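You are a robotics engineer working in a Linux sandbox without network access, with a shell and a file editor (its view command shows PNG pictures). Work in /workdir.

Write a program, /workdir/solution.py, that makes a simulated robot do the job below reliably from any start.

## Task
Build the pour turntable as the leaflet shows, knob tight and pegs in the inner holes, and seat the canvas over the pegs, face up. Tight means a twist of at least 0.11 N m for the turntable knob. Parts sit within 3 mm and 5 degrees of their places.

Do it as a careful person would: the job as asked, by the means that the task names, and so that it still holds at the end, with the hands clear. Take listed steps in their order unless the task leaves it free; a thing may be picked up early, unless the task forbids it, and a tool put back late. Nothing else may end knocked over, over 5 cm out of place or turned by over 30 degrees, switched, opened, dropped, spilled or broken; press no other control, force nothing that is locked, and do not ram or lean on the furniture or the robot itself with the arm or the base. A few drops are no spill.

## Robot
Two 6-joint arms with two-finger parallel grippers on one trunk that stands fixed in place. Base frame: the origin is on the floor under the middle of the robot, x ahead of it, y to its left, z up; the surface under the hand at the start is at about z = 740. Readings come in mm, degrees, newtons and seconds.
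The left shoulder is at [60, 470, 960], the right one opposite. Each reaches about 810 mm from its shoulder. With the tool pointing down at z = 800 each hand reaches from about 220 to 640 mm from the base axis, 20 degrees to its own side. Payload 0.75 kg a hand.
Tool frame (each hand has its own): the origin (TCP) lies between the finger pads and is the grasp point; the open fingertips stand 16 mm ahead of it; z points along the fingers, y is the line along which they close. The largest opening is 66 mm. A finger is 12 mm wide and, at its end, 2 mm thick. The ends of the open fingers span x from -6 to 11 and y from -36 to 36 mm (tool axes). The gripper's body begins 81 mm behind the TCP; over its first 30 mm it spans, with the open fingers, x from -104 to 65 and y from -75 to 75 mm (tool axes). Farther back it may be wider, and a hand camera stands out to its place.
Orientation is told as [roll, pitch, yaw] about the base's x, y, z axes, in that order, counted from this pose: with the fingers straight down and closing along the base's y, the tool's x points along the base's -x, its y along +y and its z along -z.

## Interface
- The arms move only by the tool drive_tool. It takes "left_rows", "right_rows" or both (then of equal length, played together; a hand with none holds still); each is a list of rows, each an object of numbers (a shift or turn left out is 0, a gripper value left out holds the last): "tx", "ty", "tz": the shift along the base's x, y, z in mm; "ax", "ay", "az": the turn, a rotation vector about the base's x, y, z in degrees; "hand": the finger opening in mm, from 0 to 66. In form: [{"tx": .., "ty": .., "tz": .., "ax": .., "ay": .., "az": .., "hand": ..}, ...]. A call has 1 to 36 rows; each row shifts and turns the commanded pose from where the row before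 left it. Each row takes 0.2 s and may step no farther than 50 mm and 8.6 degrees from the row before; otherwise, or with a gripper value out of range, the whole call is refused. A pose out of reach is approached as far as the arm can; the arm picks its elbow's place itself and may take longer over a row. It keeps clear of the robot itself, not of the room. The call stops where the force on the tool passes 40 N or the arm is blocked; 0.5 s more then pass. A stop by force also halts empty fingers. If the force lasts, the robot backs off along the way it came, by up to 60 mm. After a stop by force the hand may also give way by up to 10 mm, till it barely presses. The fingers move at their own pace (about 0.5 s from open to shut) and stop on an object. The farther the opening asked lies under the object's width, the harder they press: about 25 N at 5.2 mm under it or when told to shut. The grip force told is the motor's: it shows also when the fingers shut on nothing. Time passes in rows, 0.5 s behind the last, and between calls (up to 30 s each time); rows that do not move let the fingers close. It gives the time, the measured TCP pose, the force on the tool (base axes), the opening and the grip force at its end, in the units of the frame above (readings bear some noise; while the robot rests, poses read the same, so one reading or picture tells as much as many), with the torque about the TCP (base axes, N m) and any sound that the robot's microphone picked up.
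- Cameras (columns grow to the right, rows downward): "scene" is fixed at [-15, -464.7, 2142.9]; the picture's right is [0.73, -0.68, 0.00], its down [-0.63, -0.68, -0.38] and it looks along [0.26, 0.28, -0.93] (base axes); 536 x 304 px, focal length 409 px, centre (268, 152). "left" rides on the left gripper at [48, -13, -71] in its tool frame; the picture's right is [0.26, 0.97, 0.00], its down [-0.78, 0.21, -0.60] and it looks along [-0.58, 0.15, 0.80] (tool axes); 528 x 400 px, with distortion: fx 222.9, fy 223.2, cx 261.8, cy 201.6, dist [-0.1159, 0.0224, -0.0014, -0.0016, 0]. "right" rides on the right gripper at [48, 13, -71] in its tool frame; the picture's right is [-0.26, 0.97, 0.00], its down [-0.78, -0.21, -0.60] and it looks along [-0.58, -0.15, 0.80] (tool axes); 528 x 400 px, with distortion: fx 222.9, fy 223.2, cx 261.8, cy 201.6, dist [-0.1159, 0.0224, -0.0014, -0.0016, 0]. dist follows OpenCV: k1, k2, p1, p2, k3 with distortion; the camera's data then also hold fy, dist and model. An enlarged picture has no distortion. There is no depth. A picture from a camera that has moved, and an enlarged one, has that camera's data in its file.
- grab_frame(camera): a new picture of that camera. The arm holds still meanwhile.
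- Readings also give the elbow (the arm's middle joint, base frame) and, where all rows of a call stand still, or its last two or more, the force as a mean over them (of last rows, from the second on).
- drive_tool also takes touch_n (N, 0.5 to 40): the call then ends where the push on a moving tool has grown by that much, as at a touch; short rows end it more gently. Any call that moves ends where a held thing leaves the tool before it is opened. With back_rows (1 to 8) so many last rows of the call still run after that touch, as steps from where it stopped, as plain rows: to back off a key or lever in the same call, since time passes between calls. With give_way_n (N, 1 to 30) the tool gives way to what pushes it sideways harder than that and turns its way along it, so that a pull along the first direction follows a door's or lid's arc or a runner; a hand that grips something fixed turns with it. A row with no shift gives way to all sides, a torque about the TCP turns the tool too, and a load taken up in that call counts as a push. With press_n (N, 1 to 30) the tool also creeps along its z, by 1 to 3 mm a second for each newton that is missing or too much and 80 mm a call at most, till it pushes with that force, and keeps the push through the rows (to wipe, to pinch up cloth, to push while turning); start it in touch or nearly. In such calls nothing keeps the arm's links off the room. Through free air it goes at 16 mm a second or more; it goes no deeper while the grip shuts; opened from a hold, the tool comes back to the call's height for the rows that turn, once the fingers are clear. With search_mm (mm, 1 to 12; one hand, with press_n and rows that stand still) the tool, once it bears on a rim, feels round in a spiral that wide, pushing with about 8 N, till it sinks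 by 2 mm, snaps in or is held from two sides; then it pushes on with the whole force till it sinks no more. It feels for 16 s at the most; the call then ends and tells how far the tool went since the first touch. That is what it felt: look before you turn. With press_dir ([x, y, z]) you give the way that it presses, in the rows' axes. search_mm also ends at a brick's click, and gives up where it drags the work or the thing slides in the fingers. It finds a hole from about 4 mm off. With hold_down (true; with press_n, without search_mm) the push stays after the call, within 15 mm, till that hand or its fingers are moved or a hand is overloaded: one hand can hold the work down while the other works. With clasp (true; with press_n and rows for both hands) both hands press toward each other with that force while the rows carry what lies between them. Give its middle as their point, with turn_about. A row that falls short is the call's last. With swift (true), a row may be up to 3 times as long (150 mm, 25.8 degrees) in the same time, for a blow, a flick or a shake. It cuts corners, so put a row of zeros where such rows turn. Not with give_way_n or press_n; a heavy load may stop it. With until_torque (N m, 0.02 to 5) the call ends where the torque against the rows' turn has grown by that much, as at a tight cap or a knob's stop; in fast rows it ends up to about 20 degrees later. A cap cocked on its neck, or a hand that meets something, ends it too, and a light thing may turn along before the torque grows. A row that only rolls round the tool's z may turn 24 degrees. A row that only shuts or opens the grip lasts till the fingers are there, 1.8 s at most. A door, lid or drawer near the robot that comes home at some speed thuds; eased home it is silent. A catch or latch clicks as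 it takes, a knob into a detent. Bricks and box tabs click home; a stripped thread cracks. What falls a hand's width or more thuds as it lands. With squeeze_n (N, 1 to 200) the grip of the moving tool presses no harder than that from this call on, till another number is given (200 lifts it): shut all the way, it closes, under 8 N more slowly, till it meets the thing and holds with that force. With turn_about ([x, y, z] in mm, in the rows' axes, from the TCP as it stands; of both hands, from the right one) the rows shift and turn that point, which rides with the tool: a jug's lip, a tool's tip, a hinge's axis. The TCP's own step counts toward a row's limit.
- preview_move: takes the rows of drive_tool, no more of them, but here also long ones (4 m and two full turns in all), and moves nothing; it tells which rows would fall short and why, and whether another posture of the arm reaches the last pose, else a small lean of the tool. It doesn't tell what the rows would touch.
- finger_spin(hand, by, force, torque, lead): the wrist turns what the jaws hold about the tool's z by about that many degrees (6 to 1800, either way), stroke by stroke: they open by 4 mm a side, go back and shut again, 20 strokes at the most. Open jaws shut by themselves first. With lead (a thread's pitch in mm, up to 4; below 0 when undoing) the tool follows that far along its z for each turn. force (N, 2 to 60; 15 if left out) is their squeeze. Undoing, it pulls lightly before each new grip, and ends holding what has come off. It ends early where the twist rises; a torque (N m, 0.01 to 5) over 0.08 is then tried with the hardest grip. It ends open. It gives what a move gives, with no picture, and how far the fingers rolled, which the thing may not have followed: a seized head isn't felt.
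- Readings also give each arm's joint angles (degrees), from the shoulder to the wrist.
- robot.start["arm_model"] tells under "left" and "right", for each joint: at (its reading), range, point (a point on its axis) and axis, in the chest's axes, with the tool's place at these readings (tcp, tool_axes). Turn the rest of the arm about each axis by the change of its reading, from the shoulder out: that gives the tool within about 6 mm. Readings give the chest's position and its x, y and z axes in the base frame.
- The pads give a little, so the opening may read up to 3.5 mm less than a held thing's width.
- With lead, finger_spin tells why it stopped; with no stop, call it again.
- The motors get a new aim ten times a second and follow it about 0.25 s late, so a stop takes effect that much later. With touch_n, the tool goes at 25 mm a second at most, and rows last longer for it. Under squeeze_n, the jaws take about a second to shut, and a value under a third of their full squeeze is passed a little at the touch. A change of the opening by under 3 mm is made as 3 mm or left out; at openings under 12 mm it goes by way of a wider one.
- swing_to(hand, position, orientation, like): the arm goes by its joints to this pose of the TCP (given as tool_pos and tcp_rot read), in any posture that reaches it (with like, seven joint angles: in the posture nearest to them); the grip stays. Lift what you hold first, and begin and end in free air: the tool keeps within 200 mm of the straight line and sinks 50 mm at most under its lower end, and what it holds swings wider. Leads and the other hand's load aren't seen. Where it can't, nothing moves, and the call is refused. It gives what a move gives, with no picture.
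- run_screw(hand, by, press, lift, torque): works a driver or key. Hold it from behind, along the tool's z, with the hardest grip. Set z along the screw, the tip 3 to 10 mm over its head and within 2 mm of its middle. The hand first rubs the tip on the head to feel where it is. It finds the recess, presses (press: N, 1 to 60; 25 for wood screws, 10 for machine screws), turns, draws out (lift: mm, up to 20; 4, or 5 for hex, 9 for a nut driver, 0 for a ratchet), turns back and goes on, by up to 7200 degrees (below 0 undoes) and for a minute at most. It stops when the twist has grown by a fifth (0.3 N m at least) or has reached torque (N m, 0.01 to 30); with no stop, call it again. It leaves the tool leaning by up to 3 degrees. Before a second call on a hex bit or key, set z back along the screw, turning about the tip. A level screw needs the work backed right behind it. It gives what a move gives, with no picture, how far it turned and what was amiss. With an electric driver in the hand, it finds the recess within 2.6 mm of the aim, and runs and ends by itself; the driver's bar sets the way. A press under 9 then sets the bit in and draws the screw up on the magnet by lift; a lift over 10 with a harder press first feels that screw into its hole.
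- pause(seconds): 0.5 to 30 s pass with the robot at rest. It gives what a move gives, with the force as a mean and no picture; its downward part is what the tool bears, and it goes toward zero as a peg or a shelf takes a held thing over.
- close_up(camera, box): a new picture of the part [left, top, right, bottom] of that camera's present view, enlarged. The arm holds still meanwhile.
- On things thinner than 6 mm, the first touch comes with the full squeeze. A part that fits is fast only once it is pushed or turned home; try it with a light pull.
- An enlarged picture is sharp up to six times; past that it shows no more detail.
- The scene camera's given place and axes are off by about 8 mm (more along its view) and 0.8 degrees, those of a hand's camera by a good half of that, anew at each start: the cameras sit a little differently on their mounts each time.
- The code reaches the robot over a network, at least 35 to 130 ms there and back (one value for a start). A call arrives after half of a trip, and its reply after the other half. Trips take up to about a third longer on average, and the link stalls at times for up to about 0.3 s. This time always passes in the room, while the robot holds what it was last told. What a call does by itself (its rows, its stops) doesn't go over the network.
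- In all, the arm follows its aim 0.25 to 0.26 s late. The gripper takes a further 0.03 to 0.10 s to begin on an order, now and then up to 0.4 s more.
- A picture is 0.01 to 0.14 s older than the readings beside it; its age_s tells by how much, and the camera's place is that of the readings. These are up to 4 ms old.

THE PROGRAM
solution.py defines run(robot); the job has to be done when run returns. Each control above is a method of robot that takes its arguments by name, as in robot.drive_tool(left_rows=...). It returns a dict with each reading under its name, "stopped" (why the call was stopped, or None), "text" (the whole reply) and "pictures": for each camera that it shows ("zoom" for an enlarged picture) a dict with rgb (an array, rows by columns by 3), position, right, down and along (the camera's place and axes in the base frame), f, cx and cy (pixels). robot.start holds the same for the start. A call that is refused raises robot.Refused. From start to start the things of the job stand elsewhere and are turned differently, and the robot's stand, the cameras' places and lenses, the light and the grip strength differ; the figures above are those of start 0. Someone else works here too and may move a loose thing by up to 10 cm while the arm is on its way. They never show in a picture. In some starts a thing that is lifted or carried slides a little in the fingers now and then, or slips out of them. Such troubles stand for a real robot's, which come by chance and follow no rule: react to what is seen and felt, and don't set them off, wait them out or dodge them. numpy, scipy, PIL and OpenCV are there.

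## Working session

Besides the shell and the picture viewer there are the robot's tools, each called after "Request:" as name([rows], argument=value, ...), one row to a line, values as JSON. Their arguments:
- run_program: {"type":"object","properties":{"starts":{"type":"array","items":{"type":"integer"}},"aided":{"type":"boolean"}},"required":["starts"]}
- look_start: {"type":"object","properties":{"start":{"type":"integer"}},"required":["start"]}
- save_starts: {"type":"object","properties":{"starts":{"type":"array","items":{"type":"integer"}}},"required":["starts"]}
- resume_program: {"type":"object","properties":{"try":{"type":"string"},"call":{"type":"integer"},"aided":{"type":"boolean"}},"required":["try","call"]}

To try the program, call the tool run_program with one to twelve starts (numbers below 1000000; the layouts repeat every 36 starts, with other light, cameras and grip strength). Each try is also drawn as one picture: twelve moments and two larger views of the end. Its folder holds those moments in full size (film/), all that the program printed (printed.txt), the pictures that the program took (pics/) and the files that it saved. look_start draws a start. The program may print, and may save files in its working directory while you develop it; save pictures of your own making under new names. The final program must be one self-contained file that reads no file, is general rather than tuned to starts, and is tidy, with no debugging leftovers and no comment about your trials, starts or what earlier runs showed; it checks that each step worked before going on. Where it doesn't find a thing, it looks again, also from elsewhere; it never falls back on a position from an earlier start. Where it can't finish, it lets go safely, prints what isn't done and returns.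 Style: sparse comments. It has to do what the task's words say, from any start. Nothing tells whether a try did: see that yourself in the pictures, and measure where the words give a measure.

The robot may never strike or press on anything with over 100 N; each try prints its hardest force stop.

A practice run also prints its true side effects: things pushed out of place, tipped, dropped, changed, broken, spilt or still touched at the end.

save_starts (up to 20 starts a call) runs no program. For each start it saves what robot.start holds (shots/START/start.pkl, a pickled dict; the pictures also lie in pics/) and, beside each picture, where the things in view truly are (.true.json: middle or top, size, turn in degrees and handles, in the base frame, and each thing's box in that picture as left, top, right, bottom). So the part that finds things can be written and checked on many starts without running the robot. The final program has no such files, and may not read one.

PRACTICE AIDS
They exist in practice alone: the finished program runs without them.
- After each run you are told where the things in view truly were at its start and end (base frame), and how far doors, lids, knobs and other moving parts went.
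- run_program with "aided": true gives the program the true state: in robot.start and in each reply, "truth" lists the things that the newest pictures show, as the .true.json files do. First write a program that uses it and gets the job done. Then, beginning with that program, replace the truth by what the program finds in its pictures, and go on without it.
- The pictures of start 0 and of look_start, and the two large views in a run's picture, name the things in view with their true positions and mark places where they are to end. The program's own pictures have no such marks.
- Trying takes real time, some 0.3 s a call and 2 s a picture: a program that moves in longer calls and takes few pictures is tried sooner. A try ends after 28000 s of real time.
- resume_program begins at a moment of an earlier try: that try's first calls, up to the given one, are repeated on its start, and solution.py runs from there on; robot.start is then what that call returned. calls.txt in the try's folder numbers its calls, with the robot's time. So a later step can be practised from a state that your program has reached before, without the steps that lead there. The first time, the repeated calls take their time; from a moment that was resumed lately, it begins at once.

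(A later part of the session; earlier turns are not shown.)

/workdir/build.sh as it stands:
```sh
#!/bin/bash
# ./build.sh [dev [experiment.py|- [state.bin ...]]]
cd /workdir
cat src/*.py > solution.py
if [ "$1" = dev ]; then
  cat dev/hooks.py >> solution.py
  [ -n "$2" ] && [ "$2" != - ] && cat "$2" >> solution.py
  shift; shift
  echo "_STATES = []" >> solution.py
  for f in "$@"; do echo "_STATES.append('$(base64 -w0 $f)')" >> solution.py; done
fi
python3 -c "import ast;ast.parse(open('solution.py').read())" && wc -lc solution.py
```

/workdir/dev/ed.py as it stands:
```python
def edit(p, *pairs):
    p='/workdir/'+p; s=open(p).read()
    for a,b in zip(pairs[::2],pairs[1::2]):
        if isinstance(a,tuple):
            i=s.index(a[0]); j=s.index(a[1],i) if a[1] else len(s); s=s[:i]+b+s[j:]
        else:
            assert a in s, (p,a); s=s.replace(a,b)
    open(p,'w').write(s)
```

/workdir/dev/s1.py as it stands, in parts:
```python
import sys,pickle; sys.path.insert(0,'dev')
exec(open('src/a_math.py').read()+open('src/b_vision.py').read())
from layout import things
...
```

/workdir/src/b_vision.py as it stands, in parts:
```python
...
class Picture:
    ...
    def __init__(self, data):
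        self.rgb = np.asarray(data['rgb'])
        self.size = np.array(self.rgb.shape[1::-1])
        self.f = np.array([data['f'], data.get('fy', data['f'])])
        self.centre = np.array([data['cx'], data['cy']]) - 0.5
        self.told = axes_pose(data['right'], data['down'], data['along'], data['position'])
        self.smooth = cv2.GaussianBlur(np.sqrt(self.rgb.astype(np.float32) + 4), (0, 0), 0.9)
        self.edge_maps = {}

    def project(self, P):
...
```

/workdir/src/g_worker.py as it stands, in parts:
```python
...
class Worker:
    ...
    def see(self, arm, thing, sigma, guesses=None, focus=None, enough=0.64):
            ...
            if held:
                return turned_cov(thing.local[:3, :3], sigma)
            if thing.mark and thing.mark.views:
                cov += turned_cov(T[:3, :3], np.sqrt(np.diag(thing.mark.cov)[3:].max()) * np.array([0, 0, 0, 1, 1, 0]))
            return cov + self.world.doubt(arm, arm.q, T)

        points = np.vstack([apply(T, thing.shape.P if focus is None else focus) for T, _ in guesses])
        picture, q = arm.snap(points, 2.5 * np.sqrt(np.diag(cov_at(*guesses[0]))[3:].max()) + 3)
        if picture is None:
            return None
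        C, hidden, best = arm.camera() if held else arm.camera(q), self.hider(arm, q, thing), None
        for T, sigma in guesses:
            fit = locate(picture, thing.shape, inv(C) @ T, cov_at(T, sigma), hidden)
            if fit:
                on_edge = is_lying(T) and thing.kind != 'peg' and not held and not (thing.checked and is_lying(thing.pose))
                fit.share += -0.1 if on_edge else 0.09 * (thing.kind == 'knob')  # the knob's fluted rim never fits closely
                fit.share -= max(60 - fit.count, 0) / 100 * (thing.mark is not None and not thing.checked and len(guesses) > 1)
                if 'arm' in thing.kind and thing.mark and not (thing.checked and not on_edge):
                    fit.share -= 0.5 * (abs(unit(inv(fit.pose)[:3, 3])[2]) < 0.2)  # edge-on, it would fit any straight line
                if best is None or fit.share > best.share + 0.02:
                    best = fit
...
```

```bash
cd /workdir && cat src/h_handle.py
```

```text
# ---------------------------------------------------------------- taking and placing

Hold = collections.namedtuple('Hold', 'cost arm tool width opening goal')
PINCH = np.array([PAD, 0, 8])
# The length of a push, and how far the hand falls behind when it pushes or drags.
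SHOVE, FLEX = 40.0, 12.0
LEANS = (-60, -50, -42, -34, -26, -18, -9, 0, 12, 25, 40, 48)


def pinch(R, spot, floor):
    """The tool's pose with the spot deep between the pads and the fingertips no lower than the floor."""
    lowest = min((R @ (x - PAD, y, 0))[2] for x in (-0.5, 9.5) for y in (-12, 12))
    depth = np.clip((spot[2] + lowest - floor) / -R[2, 2], 1, 14)
    return pose(R, spot - R @ (PAD, 0, 16 - depth))


def stand_off(thing):
    """How far back along its axis the tool waits before it goes for the thing."""
    return 32 + (22 if is_lying(thing.pose) else thing.shape.high[2] - thing.grip[1])


def upright_grasps(thing, rough):
    """Costs, tool poses and widths for pinching a thing. Rough ones only do for shifting it about."""
    T, (height, floor, width) = thing.pose, thing.grip
    if 'arm' in thing.kind:
        places, cants = ((-30, 30, -70, 70), (0, -10, 10)) if rough else ((-30, 30), (0,))
        for x, flip, lean, cant in itertools.product(places, (0, np.pi), LEANS, cants):
            unseen = x * np.cos(flip) > 0
            cost = (lean / 35) ** 2 + (cant / 12) ** 2 + (abs(x) > 50) * 2 + unseen * 1.5
            yield cost, T @ pinch(facing(flip, lean * DEG, cant * DEG), np.array([x, 0, height]), floor), width
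    else:
        on_axis = thing.kind == 'knob' and not rough
        for yaw, lean in itertools.product(range(0, 360, 15), (0,) if on_axis else LEANS):
            tool = T @ pinch(facing(yaw * DEG - yaw_of(T), lean * DEG), height * UP, floor)
            yield (lean / 30) ** 2, tool @ shift(x=(PAD - 1.5) * on_axis), width


def lying_grasps(thing, rough):
    T, yaw, (height, _, width) = thing.pose, top_toward(thing.pose), thing.grip
    under = thing.middle[2] - thing.shape.high[1]
    for flip, lean in itertools.product((0, np.pi), LEANS):
        across = facing(yaw + np.pi / 2 + flip, lean * DEG)
        if 'arm' in thing.kind:
            for x in (-33, 33) * rough:
                yield (lean / 25) ** 2, pinch(across, thing.middle + x * T[:3, 0] + 6 * UP, under + x * T[2, 0] + 11), 12
            continue
        for along, cant in itertools.product((0, -9, 4) if rough and thing.kind == 'peg' else (0,), (0, -6, 6, -12, 12)):
            R, spot = facing(yaw + flip, lean * DEG, cant * DEG), apply(T, (0, 0, height + along))
            yield (lean / 60) ** 2 + abs(cant) / 6 + abs(along) / 9, pinch(R, spot, max(under + 2, spot[2] - 8)), width
        if rough:
            yield 3 + (lean / 40) ** 2, pinch(across, thing.middle, under + 2), thing.shape.high[2]


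class Handler(Worker):
    def effort(self, arm, T, bodies, opening, back, rise):
        """What it costs to work at a pose, which the tool nears along its axis and from above."""
        poses = [T, T @ shift(z=-back), shift(z=rise) @ T]
        cost = 0.0
        for P in poses:
            cost = max(cost, arm.strain(arm.joints(P)))
            if cost == np.inf:
                return cost
        points, room = arm.cloud(opening)
        P = np.vstack([apply(P, points) for P in poses + [T @ shift(z=-back / 2), shift(z=rise / 2) @ T]])
        gaps = clearances(bodies, P, np.tile(room, 5), 15)
        if gaps.min() < 1.5 or (apply(T, points)[:, 2] - room).min() < TABLE + 0.5:
            return np.inf
        looks_up = (T @ arm.mount)[2, 2] > 0
        return cost + (((15 - gaps) / 6) ** 2).sum() + 5 * looks_up

    @staticmethod
    def comes_free(thing, way, bodies):
        """Whether a thing can be lifted out along that way without meeting anything above it."""
        P = apply(thing.pose, thing.shape.cloud)
        gaps = [clearances(bodies, P + rise * way, np.zeros(len(P)), 12).min() for rise in (0, 15, 30, 45, 60)]
        return min(gaps) >= min(gaps[0] - 4, 10 if way[2] == 1 else 5)

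    def holds(self, thing, arms, rough=False, bodies=None):
        """The ways in which a thing can be taken from where it is, best first."""
        bodies, found = bodies or self.world.bodies([thing]), []
        lying = is_lying(thing.pose)
        if not lying and thing.holder is None and thing.kind != 'base' and not self.comes_free(thing, UP, bodies):
            return []
        for (cost, T, width), arm in itertools.product((lying_grasps if lying else upright_grasps)(thing, rough), arms):
            cost += sum(4 for old in thing.bad_holds if old.arm is arm and norm(gap(old.tool, T) * (50, 50, 50, 1, 1, 1)) < 15)
            for gap_, extra in ((9, 0), (5, 1.5)):
                opening = min(width + 2 * gap_, OPEN)
                effort = self.effort(arm, T, bodies, opening, stand_off(thing), 0 if lying else 45)
                if effort < np.inf and (not lying or self.comes_free(thing, -T[:3, 2], bodies)):
                    found.append(Hold(cost + extra + effort, arm, T, width, opening, None))
                if effort < 2 or arm.strain(arm.joints(T)) == np.inf:
                    break
        return sorted(found, key=lambda hold: hold.cost)

    def plan(self, thing, goals, arms, rise, rough=False, limit=14):
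        """The best Hold that also lets the thing be put at one of the goals, which come with their costs."""
        bodies = self.world.bodies([thing] + [other for other in self.world.things if other.rides_on(thing)])
        best = Hold(limit, *[None] * 5)
        goals = sorted(goals, key=lambda goal: goal[0])
        places = np.array([T for _, T in goals]).reshape(-1, 4, 4)
        for hold in self.holds(thing, arms, rough):
            relative = inv(thing.pose) @ hold.tool
            wrists = (places @ relative @ (0, 0, -HAND, 1))[:, :3]
            for cost, goal in itertools.compress(goals, norm(wrists - hold.arm.shoulder) < 600):
                if hold.cost + cost >= best.cost:
                    break
                cost += hold.cost + self.effort(hold.arm, goal @ relative, bodies, hold.opening, 45, rise)
                if cost < best.cost:
                    best = hold._replace(cost=cost, goal=goal)
        return best if best.arm else None

    def approach(self, thing, hold, back):
        """Stop short of a thing and look once more. Gives the tool's pose at the thing as it is then."""
        arm, start = hold.arm, thing.pose
        self.go(arm, hold.tool @ shift(z=-back), width=OPEN)
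        if thing.holder is None:
            sight = self.see(arm, thing, None, self.guesses(thing, 2))
            if sight is None:
                thing.checked = False
                raise Trouble(f'the {thing.kind} is no longer where it was')
            self.learn(arm, thing, sight, anew=True)
        return thing.pose @ inv(start) @ hold.tool

    def take(self, thing, hold):
        """Go down to a thing and shut the fingers on it."""
        arm, T = hold.arm, self.approach(thing, hold, stand_off(thing))
        arm.fingers(hold.opening)
        arm.straight(T @ shift(z=-22), 5)
        if arm.creep(T, PINCH, T[:3, 2]) > 5.5:
            arm.straight(T @ shift(z=-stand_off(thing)))
            thing.checked = False
            thing.bad_holds.append(hold)
            raise Trouble(f'the hand did not get down to the {thing.kind}')
        arm.ease()
        width = arm.fingers(0)
        local = inv(arm.pose) @ thing.pose
        local = shift(y=-apply(inv(arm.pose) @ T, PINCH)[1]) @ local
        if not -5 < width - hold.width < 2:
            self.release(arm, hold.opening, stand_off(thing))
            thing.checked = False
            thing.bad_holds.append(hold)
            raise Trouble(f'the fingers did not get hold of the {thing.kind}')
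        thing.fix(arm, local)
        thing.handled, thing.leads = True, []
        arm.held, arm.grip, arm.opening, arm.source = thing, width, hold.opening, arm.pose

    def pick(self, thing, hold):
        """Take a thing and lift it clear."""
        arm = hold.arm
        self.take(thing, hold)
        near_spindle = norm(thing.pose[:2, 3] - self.part['base'].pose[:2, 3]) < 20
        rise = max(45, (TABLE + TIP_TOP + 15 - thing.pose[2, 3]) * near_spindle)
        way = -hold.tool[:3, 2] if is_lying(thing.pose) else UP
        for length, pace in ((12, 4), (rise - 12, 8)):
            arm.straight(shift(*length * way) @ arm.tool(arm.want), pace)
            self.check_grip(arm)
        self.see_held(arm)

    def see_held(self, arm):
        """Measure how the thing lies in the fingers."""
        self.check_grip(arm)
        thing, sigma = arm.held, np.array([0.7 * DEG, 2.5 * DEG, 1 * DEG, 1, 0.3, 1])
        swung = [arm.pose @ shift(*PINCH) @ spin(y=a * DEG) @ shift(*-PINCH) @ thing.local for a in (0, 12, -12, 24, -24, 36, -36)]
        sight = self.see(arm, thing, sigma, enough=0.78) or self.see(arm, thing, None, [(T, 2.5 * sigma) for T in swung])
        if sight is None:
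            raise Trouble(f'the {thing.kind} cannot be made out in the fingers')
        thing.local = inv(arm.pose) @ sight.pose

    def release(self, arm, opening, back):
        """Open the fingers and draw back along the tool's axis."""
        arm.held = None
        arm.fingers(opening)
        arm.straight(arm.tool(arm.want) @ shift(z=-back), 7)

    def sink(self, arm, goal, entry=0.0, push=4.0, enough=3.0):
        """Lower the held thing until it is borne, and rub it off any rim. Gives its height over the goal then."""
        local, point = arm.held.local, arm.held.local[:3, 3]
        for _ in range(5):
            height = arm.creep(shift(z=-3) @ goal @ inv(local), point, push=push, guided=entry + 2) - 3
            self.check_grip(arm)
            if not enough < height < entry + 4 or not arm.rub(point, (2.5, 3, 3.5, 4, 4.5, 5, 5, 5)):
                break
            goal = shift(*-arm.miss(goal @ inv(local), point)[3:5]) @ goal
            entry = min(entry, height)
        return height

    def set_down(self, arm, goal):
        """Put what the hand holds on the table."""
        thing = arm.held
        self.go(arm, shift(z=25) @ goal @ inv(thing.local))
        with contextlib.suppress(Trouble):
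            self.see_held(arm)
        if arm.held is None:
            raise Trouble(f'the {thing.kind} slipped out of the fingers')
        self.sink(arm, goal, push=2.5, enough=np.inf)
        thing.rest(self.resting(thing, thing.pose))
        self.release(arm, arm.opening, stand_off(thing))

    def free_room(self, skip, lane=None):
        """A lookup of the distance from points on the table to its edges, to all that stands on it and to a lane."""
        free = cv2.erode(self.table_top.astype(np.uint8), np.ones((9, 9)))
        cells = lambda P: np.round((np.asarray(P)[..., :2] - CORNER) / CELL).astype(np.int32)[..., ::-1]
        for thing in self.world.standing(skip):
            for solid in thing.shape.solids:
                cv2.fillConvexPoly(free, cv2.convexHull(cells(apply(thing.pose, solid.corners))), 0)
        if lane is not None:
            start, end = (tuple(cells(p).tolist()) for p in lane)
            cv2.line(free, start, end, 0, int(170 / CELL))
            cv2.circle(free, end, int(125 / CELL), 0, -1)
        room = cv2.distanceTransform(np.pad(free, 1), cv2.DIST_L2, 5)[1:-1, 1:-1] * CELL
        return lambda P: room[tuple(np.moveaxis(np.clip(cells(P)[..., ::-1], 0, np.array(MAP_SIZE) - 1), -1, 0))]

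    def free_spots(self, thing, arms, lane=None):
        """Poses on the table where the thing is in nobody's way and handy for one of the arms, with their costs."""
        base, here = self.part['base'].pose[:2, 3], thing.middle[:2]
        room, found = self.free_room([thing], lane or (base, base)), []
        lying, bar = is_lying(thing.pose), 'arm' in thing.kind
        for xy in itertools.product(range(230, 640, 22), range(-680, 560, 22)):
            reach = np.array([norm(xy - arm.shoulder[:2]) for arm in arms])
            cost = ((np.maximum(reach - 500, 0) / 60) ** 2 + (np.maximum(300 - reach, 0) / 40) ** 2).min() + norm(here - xy) / 400
            if cost > 10 or room(xy) < 25:
                continue
            for yaw in np.arange(0, 360, 30) * DEG:
                T = shift(*xy, TABLE) @ spin(z=yaw)
                gap_ = room(apply(T, thing.shape.cloud)).min() if bar else room(xy) - thing.shape.high[0]
                crowded = (max((100 if lying else 45) - gap_, 0) / (30 if lying else 15)) ** 2
                if gap_ < 14:
                    continue
                if lying and bar:  # set on an edge, it falls flat
                    found += [(cost + crowded, shift(z=7.1) @ T @ spin(x=way * 45 * DEG)) for way in (-1, 1)]
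                elif lying:
                    tools = [pose(facing(yaw + flip, 42 * DEG * np.cos(flip)), (*xy, TABLE + 15)) for flip in (0, np.pi)]
                    later = min(arm.strain(arm.joints(tool)) for arm in arms for tool in tools)
                    found += [(cost + crowded + later + 2, laid(thing, xy, yaw))] + [(cost + crowded, T)] * (thing.kind != 'peg')
                else:
                    found.append((cost + crowded, T))
        spots = []
        for cost, T in sorted(found, key=lambda spot: spot[0]):
            if len(spots) < 400 and cost < 20 and not (
                    spots and (np.abs(np.array([old for _, old in spots]) - T) < (0.3, 0.3, 0.3, 40)).all((1, 2)).any()):
                spots.append((cost, T))
        return spots

    def aside_plan(self, thing, arms, lane=None):
        return self.plan(thing, self.free_spots(thing, arms, lane), self.arms, 45, True, 30)

    def push_plan(self, thing):
        """A Hold for pushing a thing, with two fingertips, to where it can be gripped."""
        start, middle, bar = thing.pose, thing.middle, 'arm' in thing.kind
        P, bodies, others = apply(start, thing.shape.cloud), self.world.bodies(), self.world.bodies([thing])
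        width, best = min(thing.shape.high[0], 40), Hold(40, *[None] * 5)
        for heading in yaw_of(start) + (np.array([90, 270]) if bar else np.arange(0, 360, 30)) * DEG:
            way = turn((0, 0, heading))[:, 0]
            behind = np.r_[(middle - way * ((middle - P) @ way).max())[:2], TABLE + 7]
            gaps = [clearances(others, P + t * SHOVE * way, np.zeros(len(P)), 12).min() for t in (0, 0.3, 0.6, 1)]
            pushes = []
            for flip, lean, back, arm in itertools.product((0, 168, 180, 192), range(-40, 41, 8), range(11, 27, 3), self.arms):
                T = pinch(facing(heading + flip * DEG, lean * DEG), behind - back * way, TABLE + 4)
                cost = self.effort(arm, T, bodies, width, 45, 0) + self.effort(arm, shift(*SHOVE * way) @ T, others, width, 45, 0)
                pushes.append(Hold(cost + (lean / 35) ** 2 + (back / 20) ** 2, arm, T, width, width, shift(*SHOVE * way) @ start))
            push = min(pushes, key=lambda push: push.cost)
            if push.cost < best.cost and min(gaps) >= min(gaps[0], 8) and self.free_room([thing])(push.goal[:3, 3]) > 10:
                moved = Thing(thing.kind)
                moved.rest(push.goal)
                cost = push.cost + min((hold.cost for hold in self.holds(moved, self.arms, True, others)), default=25)
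                best = min(best, push._replace(cost=cost), key=lambda push: push.cost)
        return best if best.arm else None

    def push(self, thing, hold):
        arm, start = hold.arm, thing.pose
        T = self.approach(thing, hold, 45)
        way = hold.goal[:3, 3] - start[:3, 3]
        arm.fingers(hold.opening)
        if arm.creep(T, PINCH, T[:3, 2]) < 3:
            arm.straight(shift(*way + FLEX * unit(way)) @ arm.tool(arm.want), 4)
            thing.rest(shift(*way) @ thing.pose)
            arm.straight(shift(*-FLEX * unit(way)) @ arm.tool(arm.want))
        arm.straight(arm.tool(arm.want) @ shift(z=-45))
        thing.checked = False

    def move_aside(self, thing, arms, lane=None):
        """Bring a thing to a free spot that is handy for one of the arms, or at least out of a tight corner."""
        if not thing.checked:
            self.inspect(thing)
        if hold := self.aside_plan(thing, arms, lane):
            self.pick(thing, hold)
            self.set_down(hold.arm, hold.goal)
        elif hold := self.push_plan(thing):
            self.push(thing, hold)
        else:
            thing.forget()
            raise Trouble(f'the {thing.kind} cannot be reached')
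```

```bash
cd /workdir && cat src/i_job.py
```

```text
# ---------------------------------------------------------------- building the turntable

# Height of each part's underside on the spindle, and the part that it is lined up with.
STACK = {'bearing': (29, 'base'), 'hub': (40.7, 'base'), 'blue arm': (67.4, 'hub'), 'silver arm': (67.4, 'blue arm'),
         'collar': (79.4, 'base'), 'knob': (101, 'base')}
ROUND = ('bearing', 'collar', 'peg')
STROKE = 145 * DEG
# The twist to be read at the knob: twice what counts as tight, and the wrist's friction on top.
TIGHT = 0.27


def around_hole(x):
    return np.vstack([circle(4.5, 12, 8, x)[0], [(x + dx, y, 12) for dx in (-30, 30) for y in (-10, 10)]])


class Builder(Handler):
    station = np.inf

    def prepare(self):
        for arm in self.arms:
            arm.glide([arm.joints(shift(z=max(1020 - arm.pose[2, 3], 0)) @ arm.pose), arm.park], hand=OPEN)
        for arm in self.arms:
            arm.swing(arm.park)
        base, canvas = self.part['base'], self.part['canvas']
        self.search([base, canvas])
        self.calibrate(self.right, [(base, 240), (base, 220), (base, 240), (base, 200), (base, 240)])
        self.calibrate(self.left, [(canvas, 300), (canvas, 280), (base, 260), (canvas, 280), (base, 240)])
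        self.place_battens()
        self.part['battens'].checked = True
        with contextlib.suppress(Trouble):
            self.search([thing for thing in self.world.things if thing.kind in LOOSE])

    def look_near(self, arm, T, thing, sigma, focus=None):
        """Measure a part of the turntable from pose T, or from as near to it as the held thing allows."""
        bodies, views = self.world.bodies(), []
        for dx, dy in itertools.product(range(-90, 91, 30), repeat=2):
            q = arm.joints(shift(dx, dy) @ T)
            if arm.strain(q) < np.inf and self.room(arm, arm.tool(q), bodies, 12, load=arm.load) > 10:
                views.append((np.hypot(dx, dy) / 100 + 4 * max(0.55 - self.shows(arm, q, thing, focus), 0), q))
        views = [q for cost, q in sorted(views, key=lambda view: view[0])[:2] if cost < 2.1]
        for q in views + [None]:
            if q is not None:
                self.go(arm, q=q)
            elif not self.go_view(arm, thing, 220, focus=focus):
                break
            sight = self.see(arm, thing, sigma, focus=focus)
            if sight:
                level = shift(*sight.pose[:2, 3], thing.pose[2, 3]) @ spin(z=yaw_of(sight.pose))
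                mark = Mark(level, np.r_[sigma[:2], spread(0, 60, 60, 0.6)[2:]])
                self.world.add_view(mark, arm, sight.q, sight.seen, sight.info)
                self.world.adjust()
                self.follow(thing, mark.pose)
                top = apply(mark.pose, (0, 0, thing.shape.high[2]))
                return shift(*top[:2], thing.pose[2, 3]) @ spin(z=yaw_of(mark.pose))
        return None

    def find_turntable(self, arm):
        """Look for the base, and for the way in which what is on it is turned."""
        base = self.part['base']
        thing = next((self.part[kind] for kind in ('blue arm', 'hub') if self.is_on(self.part[kind])), base)
        tried = []
        for attempt in range(4):
            if attempt == 2 or not base.known:
                base.forget()
                self.search([base])
            if self.go_view(arm, thing, 230, unlike=tried):
                tried.append(arm.want)
                widest = 0 if thing is base else 84 if thing.kind != 'hub' and not self.is_on(self.part['silver arm']) else 36
                turns = sorted(range(-widest, widest + 1, 12), key=abs)
                sigma = spread(1, 0.1 if thing is base else 6, 5, 0.6)
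                sight = self.see(arm, thing, None, [(thing.pose @ spin(z=a * DEG), sigma) for a in turns], enough=0.6)
                if sight:
                    return self.follow(thing, sight.pose)
        raise Trouble('the turntable could not be made out')

    def follow(self, thing, T):
        """Take over the place and the turn that were measured on a part of the turntable."""
        base, hub = self.part['base'], self.part['hub']
        if thing is not base:
            hub.local = hub.local @ spin(z=wrap(yaw_of(T) - yaw_of(thing.pose)))
        if thing is base or norm(T[:2, 3] - base.pose[:2, 3]) > 1.5:
            base.rest(shift(*T[:2, 3], TABLE) @ spin(z=yaw_of(base.pose)))
            base.checked = True

    def seats(self, kind):
        """The poses in which a part may sit on the spindle, with their costs."""
        height, support = STACK[kind]
        yaws = {'blue arm': range(0, 360, 90), 'silver arm': (90, 270)}.get(kind, range(0, 360, 15))
        T = shift(*self.part['base'].pose[:2, 3], TABLE + height) @ spin(z=yaw_of(self.part[support].pose))
        return [(0, T @ spin(z=yaw * DEG)) for yaw in yaws]

    def base_spot(self):
        """Where the base should stand so that both arms reach it, and the loose things in its way there."""
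        base, shoulders = self.part['base'], [arm.shoulder[:2] for arm in self.arms]
        loose = [thing for thing in self.world.standing() if thing.kind in LOOSE and thing.mark]
        room = self.free_room([thing for thing in self.world.things if thing in loose or thing is base or thing.holder])
        start = base.pose[:2, 3]
        spots = np.array([start, *itertools.product(range(280, 600, 8), range(-330, 100, 8))])
        way = spots - start
        cost = ((np.maximum(norm(spots - shoulders[1]) - 530, 0) / 22) ** 2 + norm(way) / 100 + (norm(way) > 0)
                + (np.maximum(norm(spots - shoulders[0]) - 660, 0) / 50) ** 2 + (np.maximum(360 - spots[:, 0], 0) / 30) ** 2)
        cost += 100 * (room(start + np.linspace(0, 1, 20)[:, None, None] * way).min(0) < min(88, room(start) - 2))
        for kind, wanted in (('canvas', 180), ('leaflet', 135)):
            if self.part[kind].mark:
                P = apply(inv(self.part[kind].pose), np.c_[spots, np.full(len(spots), self.part[kind].pose[2, 3] + 5)])
                cost += (np.maximum(wanted - self.part[kind].shape.solids[0].distance(P), 0) / 20) ** 2
        blocked = []
        for thing in loose:
            P = apply(thing.pose, thing.shape.cloud)[:, None, :2] - start
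            along = np.clip((P * way).sum(2) / (norm(way) ** 2 + 1e-9), 0, 1)
            blocked.append((norm(P - along[..., None] * way).min(0) < np.minimum(95, norm(P).min() - 2)))
            cost += 1.5 * blocked[-1] + 0.5 * (norm(P - way).min(0) < 125)
        k = cost.argmin()
        return spots[k], [thing for thing, hit in zip(loose, blocked) if hit[k]]

    def place_base(self):
        """Slide the base, which is too heavy to lift, to where the knob and the canvas can be put on."""
        base = self.part['base']
        base.grip = [GRIPS['base'], *(grip for kind, grip in HANDLES.items() if self.is_on(self.part[kind]))][-1]
        for _ in range(10):
            if not base.checked and self.is_on(self.part['hub']):
                self.find_turntable(self.right)
            elif not base.checked:
                self.inspect(base)
            start, (spot, blockers) = base.pose[:2, 3], self.base_spot()
            if norm(spot - start) < 12:
                self.station = start
            if norm(self.station - start) < 15:
                return
            if blockers:
                self.move_aside(blockers[0], self.arms if blockers[0].kind == 'peg' else [self.right], (start, spot))
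                continue
            goals = [(8 * (1 - share), shift(*(spot - start) * share) @ base.pose) for share in (1, 0.7, 0.4)]
            hold = self.plan(base, goals, self.arms, 0, limit=40)
            if hold is None:
                return
            self.take(base, hold)
            arm, way = hold.arm, hold.goal[:2, 3] - base.pose[:2, 3]
            for leg in (way + FLEX * unit(way), -FLEX * unit(way)):
                arm.straight(shift(*leg) @ arm.tool(arm.want), 6)
            base.rest(self.resting(base, base.pose))
            self.release(arm, hold.opening, stand_off(base))
        self.station = base.pose[:2, 3]
        raise Trouble('the base could not be brought within reach')

    def lay_ready(self):
        """Fetch the knob into the right hand's reach while the cross of arms is not yet in the way."""
        knob = self.part['knob']
        if knob.known and self.plan(knob, self.seats('knob'), [self.right], 35) is None:
            with contextlib.suppress(Trouble):
                self.move_aside(knob, [self.right])

    def turn_table(self, angle):
        """Turn the cross of arms by the end of one of them."""
        centre, best = self.part['base'].pose[:3, 3], (np.inf,)
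        turned = lambda a: shift(*centre) @ spin(z=a) @ shift(*-centre)
        bars = [bar for bar in (self.part['blue arm'], self.part['silver arm']) if self.is_on(bar)]
        riders = [thing for thing in self.world.things if thing in bars or thing.holder in bars]
        bodies, pegs = self.world.bodies(riders), self.world.bodies(set(self.world.things) - set(riders) | set(bars))
        for bar, end, x, lean, arm in itertools.product(bars, (0, np.pi), (122, 58), (0, 15, 30), self.arms):
            for flip in (0, np.pi):
                R = facing(yaw_of(bar.pose) + end + flip, lean * np.cos(flip) * DEG)
                T = pinch(R, apply(bar.pose @ spin(z=end), (x, 0, 7)), bar.pose[2, 3])
                cost = max(self.effort(arm, turned(angle * t) @ T, bodies, 44, 50, 0) for t in (0, 0.33, 0.67, 1))
                roll = arm.joints(turned(angle) @ T)[5] - arm.joints(T)[5]
                if cost < best[0] and abs(roll) < np.pi and self.room(arm, T, pegs, 9, 20) > 4:
                    best = (cost, arm, T)
        if best[0] > 50:
            raise Trouble('the turntable cannot be turned')
        _, arm, T = best
        self.go(arm, T @ shift(z=-55), width=44)
        arm.straight(T @ shift(z=-30), 5)
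        if arm.creep(T, PINCH, T[:3, 2], pace=3) < 3 and arm.fingers(14) > 16.5:
            start = arm.tool(arm.want)
            arm.play([arm.joints(turned(a) @ start) for a in np.linspace(0, angle, int(abs(angle) / (2.5 * DEG)) + 2)[1:]])
            self.part['hub'].local = self.part['hub'].local @ spin(z=wrap(yaw_of(arm.pose) - yaw_of(T)))
        self.release(arm, 44, 55)
        self.find_turntable(arm)

    @staticmethod
    def is_on(thing):
        return isinstance(thing.holder, Thing)

    def best_turn(self, plan, angles):
        """The Hold that a plan gives, and the turn of the cross that it needs first."""
        hub, best = self.part['hub'], (np.inf, None, 0)
        start = hub.local
        for angle in angles if self.is_on(self.part['blue arm']) else (0,):
            extra = (angle != 0) * 3 + abs(angle) / 90
            if extra + 3 < best[0]:
                hub.local = start if angle == 0 else start @ spin(z=angle * DEG)
                hold = plan()
                if hold and hold.cost + extra < best[0]:
                    best = (hold.cost + extra, hold, angle * DEG)
        hub.local = start
        return best[1:]

    def fetch(self, thing, goals, arms, rise):
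        """Pick a thing up so that it can be put at one of the goals; make room or shift it if there is no such hold."""
        angles = (0, 30, -30, 60, -60, 90, -90) + (135, -135, 180) * (thing.kind == 'peg')
        for _ in range(7):
            if not thing.checked:
                self.inspect(thing)
            perched = self.is_perched(thing, thing.pose)
            hold, angle = self.best_turn(lambda: self.plan(thing, goals(), arms, rise), (0,) if perched else angles)
            if hold and not angle:
                self.pick(thing, hold)
                return hold
            if hold is None:
                hold, angle = self.best_turn(lambda: self.aside_plan(thing, arms), (0, 25, -25, 45))
            if angle:
                self.turn_table(np.clip(angle, -np.pi / 2, np.pi / 2))
            else:
                self.move_aside(thing, arms)
        raise Trouble(f'there is no way to bring the {thing.kind} to its place')

    def fit_on(self, hold, support, entry, focus=None, enough=3.0):
        """Line the held thing up with a part of the turntable and lower it to its goal, which is returned."""
        arm, thing, relative = hold.arm, hold.arm.held, inv(support.pose) @ hold.goal
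        over = lambda goal: shift(z=entry + 25) @ goal @ inv(thing.local)
        sigma = spread(0.3, 0.1, 1.5, 0.5) if support.kind == 'base' else spread(1, 4, 1.5, 0.5)
        for _ in range(4):
            found = self.look_near(arm, over(support.pose @ relative), support, sigma, focus)
            if found is None:
                self.find_turntable(arm)
                continue
            goal = found @ relative
            self.go(arm, over(goal))
            self.see_held(arm)
            height = self.sink(arm, goal, entry, 5, enough)
            seating = thing.kind == 'peg' and height < enough
            for force in (14, 21) if seating else ():
                arm.press(thing.local[:3, 3], force)
                self.check_grip(arm)
                height = thing.pose[2, 3] - goal[2, 3]
                if height < 0.5:
                    break
            arm.ease()
            if seating:
                self.see_held(arm)
                height = max(height, thing.pose[2, 3] - goal[2, 3] - 1.5) + 10 * (tilt_of(thing.pose) > 9 * DEG)
            if height < 3:
                return goal
            arm.straight(over(shift(*(thing.pose - goal)[:2, 3]) @ goal), 5)
            self.see_held(arm)
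        raise Trouble(f'the {thing.kind} does not go into its place')

    def fell_at(self, thing, place):
        return thing.mark is not None and norm(thing.pose[:2, 3] - place[:2]) < 12

    def confirm(self, arm, thing):
        """See a part that should now be on the turntable, from elsewhere too if need be."""
        tried = []
        for again in (False, True, True):
            if again and self.go_view(arm, thing, 190, unlike=tried):
                tried.append(arm.want)
            if sight := self.see(arm, thing, spread(1.5, 0.1 if thing.kind in ROUND else 2, 2.5, 2.5)):
                return sight
        thing.forget()
        raise Trouble(f'the {thing.kind} is not on the turntable')

    def stack(self, kind):
        thing, base, arm, (seat, support) = self.part[kind], self.part['base'], self.right, STACK[kind]
        holder = self.part['hub'] if 'arm' in kind else base
        self.place_base()
        if self.fell_at(thing, base.pose[:3, 3]):
            goal = thing.pose
            self.go_view(arm, thing, 220)
        else:
            hold = self.fetch(thing, lambda: self.seats(kind), self.arms, TIP_TOP - seat + 25)
            arm, goal = hold.arm, self.fit_on(hold, self.part[support], TIP_TOP - seat)
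        thing.fix(holder, inv(holder.pose) @ shift(*base.pose[:2, 3], TABLE + seat) @ spin(z=yaw_of(goal)))
        thing.checked = True
        if arm.held:
            self.release(arm, arm.opening, TIP_TOP - seat + 20)
        seen = self.confirm(arm, thing).pose
        if seen[2, 3] - TABLE - seat > 4 or tilt_of(seen) > 5 * DEG:
            thing.local = inv(holder.pose) @ seen
            raise Trouble(f'the {kind} has not gone all the way down')

    def start_knob(self):
        """Set the knob on the spindle and give it most of a turn."""
        knob, base, arm = self.part['knob'], self.part['base'], self.right
        hold = self.fetch(knob, lambda: self.seats('knob'), [arm], 35)
        goal = min((T for _, T in self.seats('knob')), key=lambda T: abs(arm.joints(T @ inv(knob.local))[5] + 135 * DEG))
        goal = self.fit_on(hold._replace(goal=goal), base, 0)
        start = arm.tool(arm.want) @ knob.local
        arm.play([arm.joints(shift(z=-a / 360) @ start @ spin(z=-a * DEG) @ inv(knob.local)) for a in range(8, 273, 8)], level=True)
        knob.fix(base, shift(z=goal[2, 3] - TABLE))
        arm.held = None
        arm.fingers(46)

    def twist(self, arm):
        """Turn the gripped knob through one stroke, in small steps once it resists. True if it is tight."""
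        while not arm.roll(STROKE, until_torque=0.12):
            if 'torque' not in arm.stopped:
                raise Trouble(f'the hand was stopped at the knob: {arm.stopped}')
            slack = 0
            while slack < 8 and arm.want[5] < HIGH[5]:
                arm.roll(arm.want[5] + 1.5 * DEG)
                if arm.torque[2] > TIGHT:
                    return True
                slack += arm.torque[2] < 0.14
            if arm.want[5] > STROKE - 10 * DEG:
                break
        return False

    def tighten(self):
        knob, base, arm = self.part['knob'], self.part['base'], self.right
        self.place_base()
        if self.fell_at(knob, base.pose[:3, 3]):
            knob.fix(base, shift(z=STACK['knob'][0]))
        if not self.is_on(knob):
            self.start_knob()
        over = lambda: pose(facing(yaw_of(arm.pose) + np.pi), knob.pose[:3, 3] + 14 * UP)
        if norm(arm.pose[:3, 3] - over()[:3, 3]) > 20:
            self.go(arm, q=np.r_[arm.joints(shift(z=40) @ over())[:5], -STROKE], width=46)
        for _ in range(12):
            arm.roll(-STROKE)
            sight = self.see(arm, knob, spread(0.7, 0.1, 1.5, 1.5))
            if sight is None or tilt_of(sight.pose) > 4 * DEG:
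                self.release(arm, 50, 50)
                knob.forget()
                raise Trouble('the knob has not taken the thread')
            self.follow(base, sight.pose)
            knob.local = shift(z=sight.pose[2, 3] - TABLE)
            arm.creep(over(), PINCH * UP)
            arm.settle(over(), PINCH * UP)
            tight = 29 < arm.fingers(0) < 36 and self.twist(arm)
            arm.fingers(46)
            if tight:
                self.release(arm, 46, 50)
                if knob.local[2, 3] > 97:
                    raise Trouble('the knob jams before it is down on the collar')
                return self.find_turntable(arm)
        raise Trouble('the knob does not get tight')

    def free_holes(self):
        holes = [(self.part[kind], x) for kind in ('blue arm', 'silver arm') for x in (-INNER_HOLE, INNER_HOLE)]
        return [(bar, x) for bar, x in holes if not any(peg.holder is bar and peg.local[0, 3] * x > 0 for peg in self.pegs)]

    def set_peg(self, peg):
        place = lambda hole: apply(hole[0].pose, (hole[1], 0, 0))
        hole = next((hole for hole in self.free_holes() if self.fell_at(peg, place(hole))), None)
        if hole:
            arm = min(self.arms, key=lambda arm: norm(place(hole) - arm.shoulder))
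            self.go_view(arm, peg, 200)
        else:
            goals = lambda: [(0, bar.pose @ shift(x, 0, 12 - STEM) @ spin(z=yaw * DEG))
                             for bar, x in self.free_holes() for yaw in range(0, 360, 20)]
            hold = self.fetch(peg, goals, self.arms, 35)
            arm, hole = hold.arm, min(self.free_holes(), key=lambda hole: norm(place(hole) - hold.goal[:3, 3]))
            self.fit_on(hold, hole[0], STEM, around_hole(hole[1]), 6)
        peg.fix(hole[0], shift(hole[1], 0, 12 - STEM))
        if arm.held:
            self.release(arm, arm.opening, 50)
        self.press_home(arm, peg)

    def press_home(self, arm, peg):
        """Measure a peg against the arm that it is in, and press it again while it stands proud or askew."""
        bar, local = peg.holder, peg.local
        for force in (20, 28, None):
            sight = self.confirm(arm, peg)
            below = self.see(arm, bar, spread(1, 3, 1.5, 0.6), focus=around_hole(local[0, 3]))
            if below:
                self.follow(bar, below.pose)
            off, info = gap((below or bar).pose @ local, sight.pose)[3:], sight.info[3:, 3:]
            proud = info[2] @ off / info[2, 2] if below else off[2] - 2
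            if proud < 2.2 and tilt_of(sight.pose) < 4 * DEG:
                return
            holds = self.holds(peg, self.arms)
            if force is None or not holds:
                raise Trouble('a peg does not go home')
            arm = holds[0].arm
            self.take(peg, holds[0])
            arm.press(peg.local[:3, 3], force)
            arm.ease()
            peg.fix(bar, local)
            self.release(arm, arm.opening, 50)

    def set_pegs(self):
        """Set the pegs one by one; one that gives trouble waits until the others are in."""
        for peg in [peg for peg in self.pegs if self.is_on(peg) and peg.doubtful]:
            arm = min(self.arms, key=lambda arm: norm(peg.middle - arm.shoulder))
            self.go_view(arm, peg, 190)
            self.press_home(arm, peg)
            peg.doubtful = False
        while loose := [peg for peg in self.pegs if not self.is_on(peg)]:
            peg = min(loose, key=lambda peg: (peg.doubtful, not peg.known, peg.known and -peg.pose[1, 3]))
            self.place_base()
            peg.doubtful = True
            self.set_peg(peg)
            peg.doubtful = False
```

```bash
cd /workdir && cat > /tmp/e.py <<'EOF'
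exec(open('/workdir/dev/ed.py').read())
edit('src/b_vision.py',
"""        self.smooth = cv2.GaussianBlur(np.sqrt(self.rgb.astype(np.float32) + 4), (0, 0), 0.9)
        self.edge_maps = {}
""",
"""        self.soften()

    def soften(self, passes=0):
        \"\"\"Make the picture ready for finding edges; each pass wipes out more of any fine texture.\"\"\"
        rgb = self.rgb
        for _ in range(passes):
            rgb = cv2.bilateralFilter(rgb, 11, 40, 5)
        self.smooth = cv2.GaussianBlur(np.sqrt(rgb.astype(np.float32) + 4), (0, 0), 0.9)
        self.edge_maps = {}
""")
edit('src/g_worker.py',
"""        if picture is None:
            return None
        C, hidden, best""",
"""        if picture is None:
            return None
        if thing.kind == 'canvas':
            picture.soften(2)
        C, hidden, best""")
EOF
python3 /tmp/e.py && ./build.sh dev && cat src/f_arm.py && cat dev/S
```

```text
  2518 129928 solution.py


# ---------------------------------------------------------------- an arm

DOWN = np.diag([-1.0, 1.0, -1.0])
OPEN = 66
# How far the shoulder's command has to lead, per N m, when it sinks and when it rises.
LAG = (-0.05 * DEG, -0.33 * DEG)


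class Arm:
    """Poses given to and told by an arm are true ones; q are its joint angles as they read."""

    # Joint offsets, sag per N m, and the camera's turn and shift on its mount.
    sigma = np.r_[np.full(6, 1.5 * DEG), np.array([0.001, 0.12, 0.4, 0.7, 0.7, 0.3]) * DEG, [0.5 * DEG] * 3, 4, 4, 7]

    def __init__(self, robot, name):
        self.robot, self.name, self.side = robot, name, 1 if name == 'left' else -1
        s = self.side
        self.shoulder = np.array([60.0, 470 * s, 960])
        self.mount = axes_pose((0.256 * s, 0.967, 0), (-0.776, 0.2055 * s, -0.597), (-0.5765, 0.1528 * s, 0.8028),
                               (48, -12.7 * s, -70.8))
        self.lens = robot.start['pictures'][name]
        self.errors, self.drag = np.zeros(18), 2.0
        self.held, self.grip, self.opening, self.source = None, 0.0, OPEN, None
        self.rising = self.stays = self.adrift = False
        self.note(robot.start)
        self.restart(self.q)
        told = axes_pose(*(self.lens[key] for key in ('right', 'down', 'along', 'position')))
        off = gap(self.mount, inv(self.aim) @ told)
        self.mount = self.mount @ step(off * (np.abs(off) > spread(0.4, 0.4, 1.3, 1.3)))  # less is the readings' noise
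        self.park = inverse(self.shoulder, pose(turn((0, 0, -s * 106 * DEG)) @ DOWN, (-6, s * 239, 1020)))

    def note(self, reply):
        get = lambda key: reply[f'{self.name}_{key}']
        told = pose(Rotation.from_euler('xyz', get('tcp_rot'), degrees=True).as_matrix() @ DOWN, get('tool_pos'))
        self.q = inverse(self.shoulder, told)
        self.width, self.stopped = get('width'), reply['stopped']
        self.force, self.torque = np.array(get('ft_force')), np.array(get('ft_torque'))
        if 'commanded pose is now the measured' in reply['text'] or f'{self.name} hand out of reach' in reply['text']:
            self.restart(self.q)
            self.adrift = True  # only a swing tells the commanded pose exactly again
        return reply

    def restart(self, q):
        """Take q as the commanded posture."""
        self.aim, self.want, self.bias, self.farthest = forward(self.shoulder, q)[0], q, np.zeros(6), q[1]

    def error_at(self, q):
        return self.errors[:6] + self.errors[6:12] * weight_torques(*forward(self.shoulder, q))

    def tool(self, q):
        return forward(self.shoulder, q + self.error_at(q))[0]

    @property
    def pose(self):
        return self.tool(self.q)

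    def camera(self, q=None):
        return self.tool(self.q if q is None else q) @ self.mount @ step(self.errors[12:])

    def twists(self, q):
        T, axes, places = forward(self.shoulder, q + self.error_at(q))
        joints = np.c_[axes, np.cross(places, axes)]
        return np.vstack([joints, joints * weight_torques(T, axes, places)[:, None], frame_twists(self.camera(q))])

    def joints(self, T):
        q = inverse(self.shoulder, T)
        return q - self.error_at(q)

    @staticmethod
    def can_take(q):
        return (q > LOW - SPARE).all() and (q < HIGH + 4 * DEG).all()

    def strain(self, q):
        """How awkward a posture is; infinite if the arm cannot take it."""
        if (q < LOW).any() or (q > HIGH).any() or abs(q[4]) < 12 * DEG:
            return np.inf
        a = q / DEG
        return (max(52 - a[2], 0) / 14) ** 2 + (max(30 - abs(a[4]), 0) / 12) ** 2 + (a[3] / 130) ** 2 + (a[5] / 170) ** 4

    def within_reach(self, T):
        """The pose, drawn toward the shoulder if the elbow would be too straight."""
        w = T[:3, 3] - HAND * T[:3, 2] - self.shoulder
        reach = np.sqrt(max(586.0 ** 2 - w[2] ** 2, 1))
        return shift(*(-unit(w[:2]) * max(norm(w[:2]) - reach, 0))) @ T

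    def cloud(self, width=None, held=None):
        """Points of the hand and of what it holds (a shape and its pose in the hand), and the room they need."""
        points, room = hand_points(self.side, round(self.width if width is None else width))
        if held is None:
            return points, room
        extra = apply(held[1], held[0].cloud)
        return np.vstack([points, extra]), np.r_[room, np.zeros(len(extra))]

    @property
    def load(self):
        return self.held and (self.held.shape, self.held.local)

    def play(self, path, hand=None, level=False, **options):
        """Run through joint angles, one set a row; the shoulder's command leads by its friction. False if stopped."""
        if not self.can_take(path[-1]):
            raise Trouble(f'the {self.name} hand cannot reach that far')
        rows, aim = [], self.aim
        for q in path:
            if not level and (q[1] - self.farthest) * (1 if self.rising else -1) > 0.15 * DEG:
                self.rising = not self.rising
            self.farthest = q[1] if level else (min if self.rising else max)(self.farthest, q[1])
            command = q + self.bias
            command[1] += LAG[self.rising] * weight_torques(*forward(self.shoulder, q))[1]
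            T = forward(self.shoulder, command)[0]
            rest = lambda: np.r_[T[:3, 3] - aim[:3, 3], rotvec(T[:3, :3] @ aim[:3, :3].T) / DEG]
            for n in range(int(max(norm(rest()[:3]) / 49, norm(rest()[3:]) / 8.3)) + 1, 0, -1):
                move = np.round(rest() / n, 1)  # the robot takes rows in tenths
                aim = pose(turn(move[3:] * DEG) @ aim[:3, :3], aim[:3, 3] + move[:3])
                row = dict(zip(('tx', 'ty', 'tz', 'ax', 'ay', 'az'), move.tolist()))
                rows.append((row if hand is None else dict(row, hand=float(hand)), aim, q))
        for i in range(0, len(rows), 36):
            _, self.aim, self.want = rows[i:i + 36][-1]
            self.note(self.robot.drive_tool(**{self.name + '_rows': [row[0] for row in rows[i:i + 36]]}, **options))
            if self.stopped:
                return False
        return True

    def glide(self, stops, speed=36.0, **options):
        """Move through postures on straight lines in joint space."""
        path, q = [], self.want
        for goal in stops:
            poses = [forward(self.shoulder, q + (goal - q) * t)[0] for t in (0, 0.5, 1)]
            length = sum(max(norm(g[3:]) / speed, norm(g[:3]) / (speed * 0.22 * DEG)) for g in map(gap, poses, poses[1:]))
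            t = np.linspace(0, 1, int(1.4 * length) + 3)[1:]
            path += [q + (goal - q) * s for s in t * t * (3 - 2 * t)]
            q = goal
        self.bias = np.zeros(6)
        return self.play(path + path[-1:], **options)

    def straight(self, T, pace=8.0, **options):
        """Move the tool on a straight line, that many mm a row."""
        A = self.tool(self.want)
        g = gap(A, T)
        n = int(max(norm(g[3:]) / pace, norm(g[:3]) / (pace * 0.4 * DEG))) + 2
        return self.play([self.joints(P) for P in between(A, T, n)[1:]], **options)

    def roll(self, to, pace=8.2, **options):
        """Turn the last joint alone, that many degrees a row."""
        goal = np.r_[self.want[:5], to]
        n = int(abs(to - self.want[5]) / (pace * DEG)) + 1
        return self.play(list(np.linspace(self.want, goal, n + 1)[1:]), level=True, **options)

    def miss(self, T, point):
        """The turn and the shift that would bring a point of the tool to where it is at pose T."""
        now = self.pose
        return np.r_[rotvec(T[:3, :3] @ now[:3, :3].T), apply(T, point) - apply(now, point)]

    def creep(self, T, point, way=-UP, push=4.0, guided=0.0, pace=2.5):
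        """Bring a point of the tool along a way to where it is at pose T, in short steps that make up for its drift.

        Over the last guided mm there is no steering. Gives the distance that is left if something pushes back.
        """
        left = (apply(T, point) - apply(self.tool(self.want), point)) @ way
        e, felt = self.miss(T, point), []
        self.rising = bool(self.joints(T)[1] < self.joints(shift(*(-5 * way)) @ T)[1])
        while (ahead := e[3:] @ way) > 0.6 and left > -15:
            if felt and ahead > guided:
                self.bias = self.bias + max(0.8 - 0.1 * len(felt), 0.35) * self.steer(e - np.r_[0, 0, 0, ahead * way], point, way)
            left -= np.clip(ahead, 1, pace)
            moved = self.play([self.joints(shift(*(-left * way)) @ T)], level=True)
            e = self.miss(T, point)
            felt.append(-self.force @ way)
            if len(felt) > 4 and ahead > guided:
                self.drag = np.median(felt[:-2])
            if not moved or felt[-1] > (self.drag + push if len(felt) > 4 or ahead < guided else 20):
                break
        if left <= -15:  # the robot has cut rows short
            self.restart(self.q)
            self.adrift = True
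        return e[3:] @ way

    def settle(self, T, point):
        """Steer a point of the tool sideways to where it is at pose T."""
        for _ in range(5):
            e = self.miss(T, point) * (1, 1, 1, 1, 1, 0)
            if norm(e[3:]) < 0.8:
                break
            self.bias = self.bias + 0.7 * self.steer(e, point, -UP)
            self.play([self.want], level=True)

    def press(self, point, force):
        self.creep(shift(z=-25) @ self.tool(self.want), point, push=force, guided=100, pace=1.5)

    def ease(self):
        """Take back a downward push."""
        for _ in range(4):
            if self.force[2] > self.drag + 3:
                self.play([self.joints(shift(z=(self.force[2] - self.drag) / 3) @ self.tool(self.want))], level=True)

    def rub(self, point, sizes):
        """Rub a point that presses down on a rim to and fro in a star. True as soon as it has sunk."""
        home, start = self.want, apply(self.pose, point)
        bearing = np.arctan2(*(start - self.shoulder)[1::-1])
        for k, sign in itertools.product(range(len(sizes)), (1, -1)):
            ease = np.clip((self.force[2] - self.drag - 4) / 3, -0.8, 2)
            home = self.joints(shift(z=ease) @ self.tool(home))
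            goal = home + self.steer(np.r_[0, 0, 0, sign * sizes[k] * turn((0, 0, bearing + k * 111 * DEG))[:, 0]], point, 0 * UP)
            self.play(list(np.linspace(self.want, goal, int(2 * sizes[k]) + 1)[1:]), level=True)
            if apply(self.pose, point)[2] < start[2] - 1.3:
                return True
        return False

    def steer(self, e, point, way):
        """A change of the joints that takes out an error, mostly with the waist and wrist, which have the least friction."""
        now, axes, places = forward(self.shoulder, self.q + self.error_at(self.q))
        lever = 60 if self.held and self.held.kind == 'canvas' else 16
        weight = np.diag([5.0 * lever] * 3 + [5.0] * 3)
        weight[3:, 3:] -= 4.2 * np.outer(way, way)
        free = np.array([1, 0.3, 0.4, 0.5, 1, 1]) * DEG
        J = weight @ np.c_[axes, np.cross(axes, apply(now, point) - places)].T * free
        return free * np.linalg.solve(J.T @ J + np.eye(6), J.T @ weight @ e)

    def fingers(self, width, **options):
        self.note(self.robot.drive_tool(**{self.name + '_rows': [{'hand': float(width)}]}, **options))
        return self.width

    def swing(self, q):
        """Let the robot itself go to a posture."""
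        T = forward(self.shoulder, q)[0]
        like = np.insert(q * (-self.side, 1, 1, -self.side, 1, -self.side) / DEG, 2, 0)
        self.note(self.robot.swing_to(hand=self.name, position=T[:3, 3].tolist(), like=like.tolist(),
                                      orientation=Rotation.from_matrix(T[:3, :3] @ DOWN).as_euler('xyz', True).tolist()))
        if not self.stopped:
            self.restart(q)
            self.adrift = False

    def snap(self, points, margin):
        """An enlarged picture of the points, or None if they are out of view, and the joint angles at that time."""
        lens, C = self.lens, apply(inv(self.camera()), points)
        x = C[:, :2] / np.maximum(C[:, 2:], 1)
        size = np.array(lens['rgb'].shape[1::-1], float)
        r2 = np.minimum((x * x).sum(1, keepdims=True), 3)
        uv = x * (1 + lens['dist'][0] * r2 + lens['dist'][1] * r2 ** 2) * lens['f'] + (lens['cx'], lens['cy'])
        uv = uv[((uv > 0) & (uv < size)).all(1)]
        if len(uv) < 3:
            return None, self.q
        margin = margin * lens['f'] / np.median(C[:, 2]) + 4
        box = size * np.clip(((np.ptp(uv, axis=0) + 2 * margin) / size).max(), 0.17, 1)
        corner = np.clip((uv.min(0) + uv.max(0) - box) / 2, 0, size - box)
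        picture = Picture(self.robot.close_up(camera=self.name, box=np.r_[corner, corner + box].tolist())['pictures']['zoom'])
        return picture, inverse(self.shoulder, picture.told @ inv(self.mount))
#!/bin/bash
# short summary of runs: dev/S 032
for d in /workdir/runs/$1_*; do echo "== $(basename $d) $(tail -1 $d/log.txt | cut -c1-60)"; grep -E "TROUBLE|CRASH|STOPPED|REFUSED|FAILED|turn_table|move_aside|rub |seated|thud" $d/log.txt | grep -v "TEXT.*stopped in\|torque grew" | cut -c1-${2:-130}; done
```

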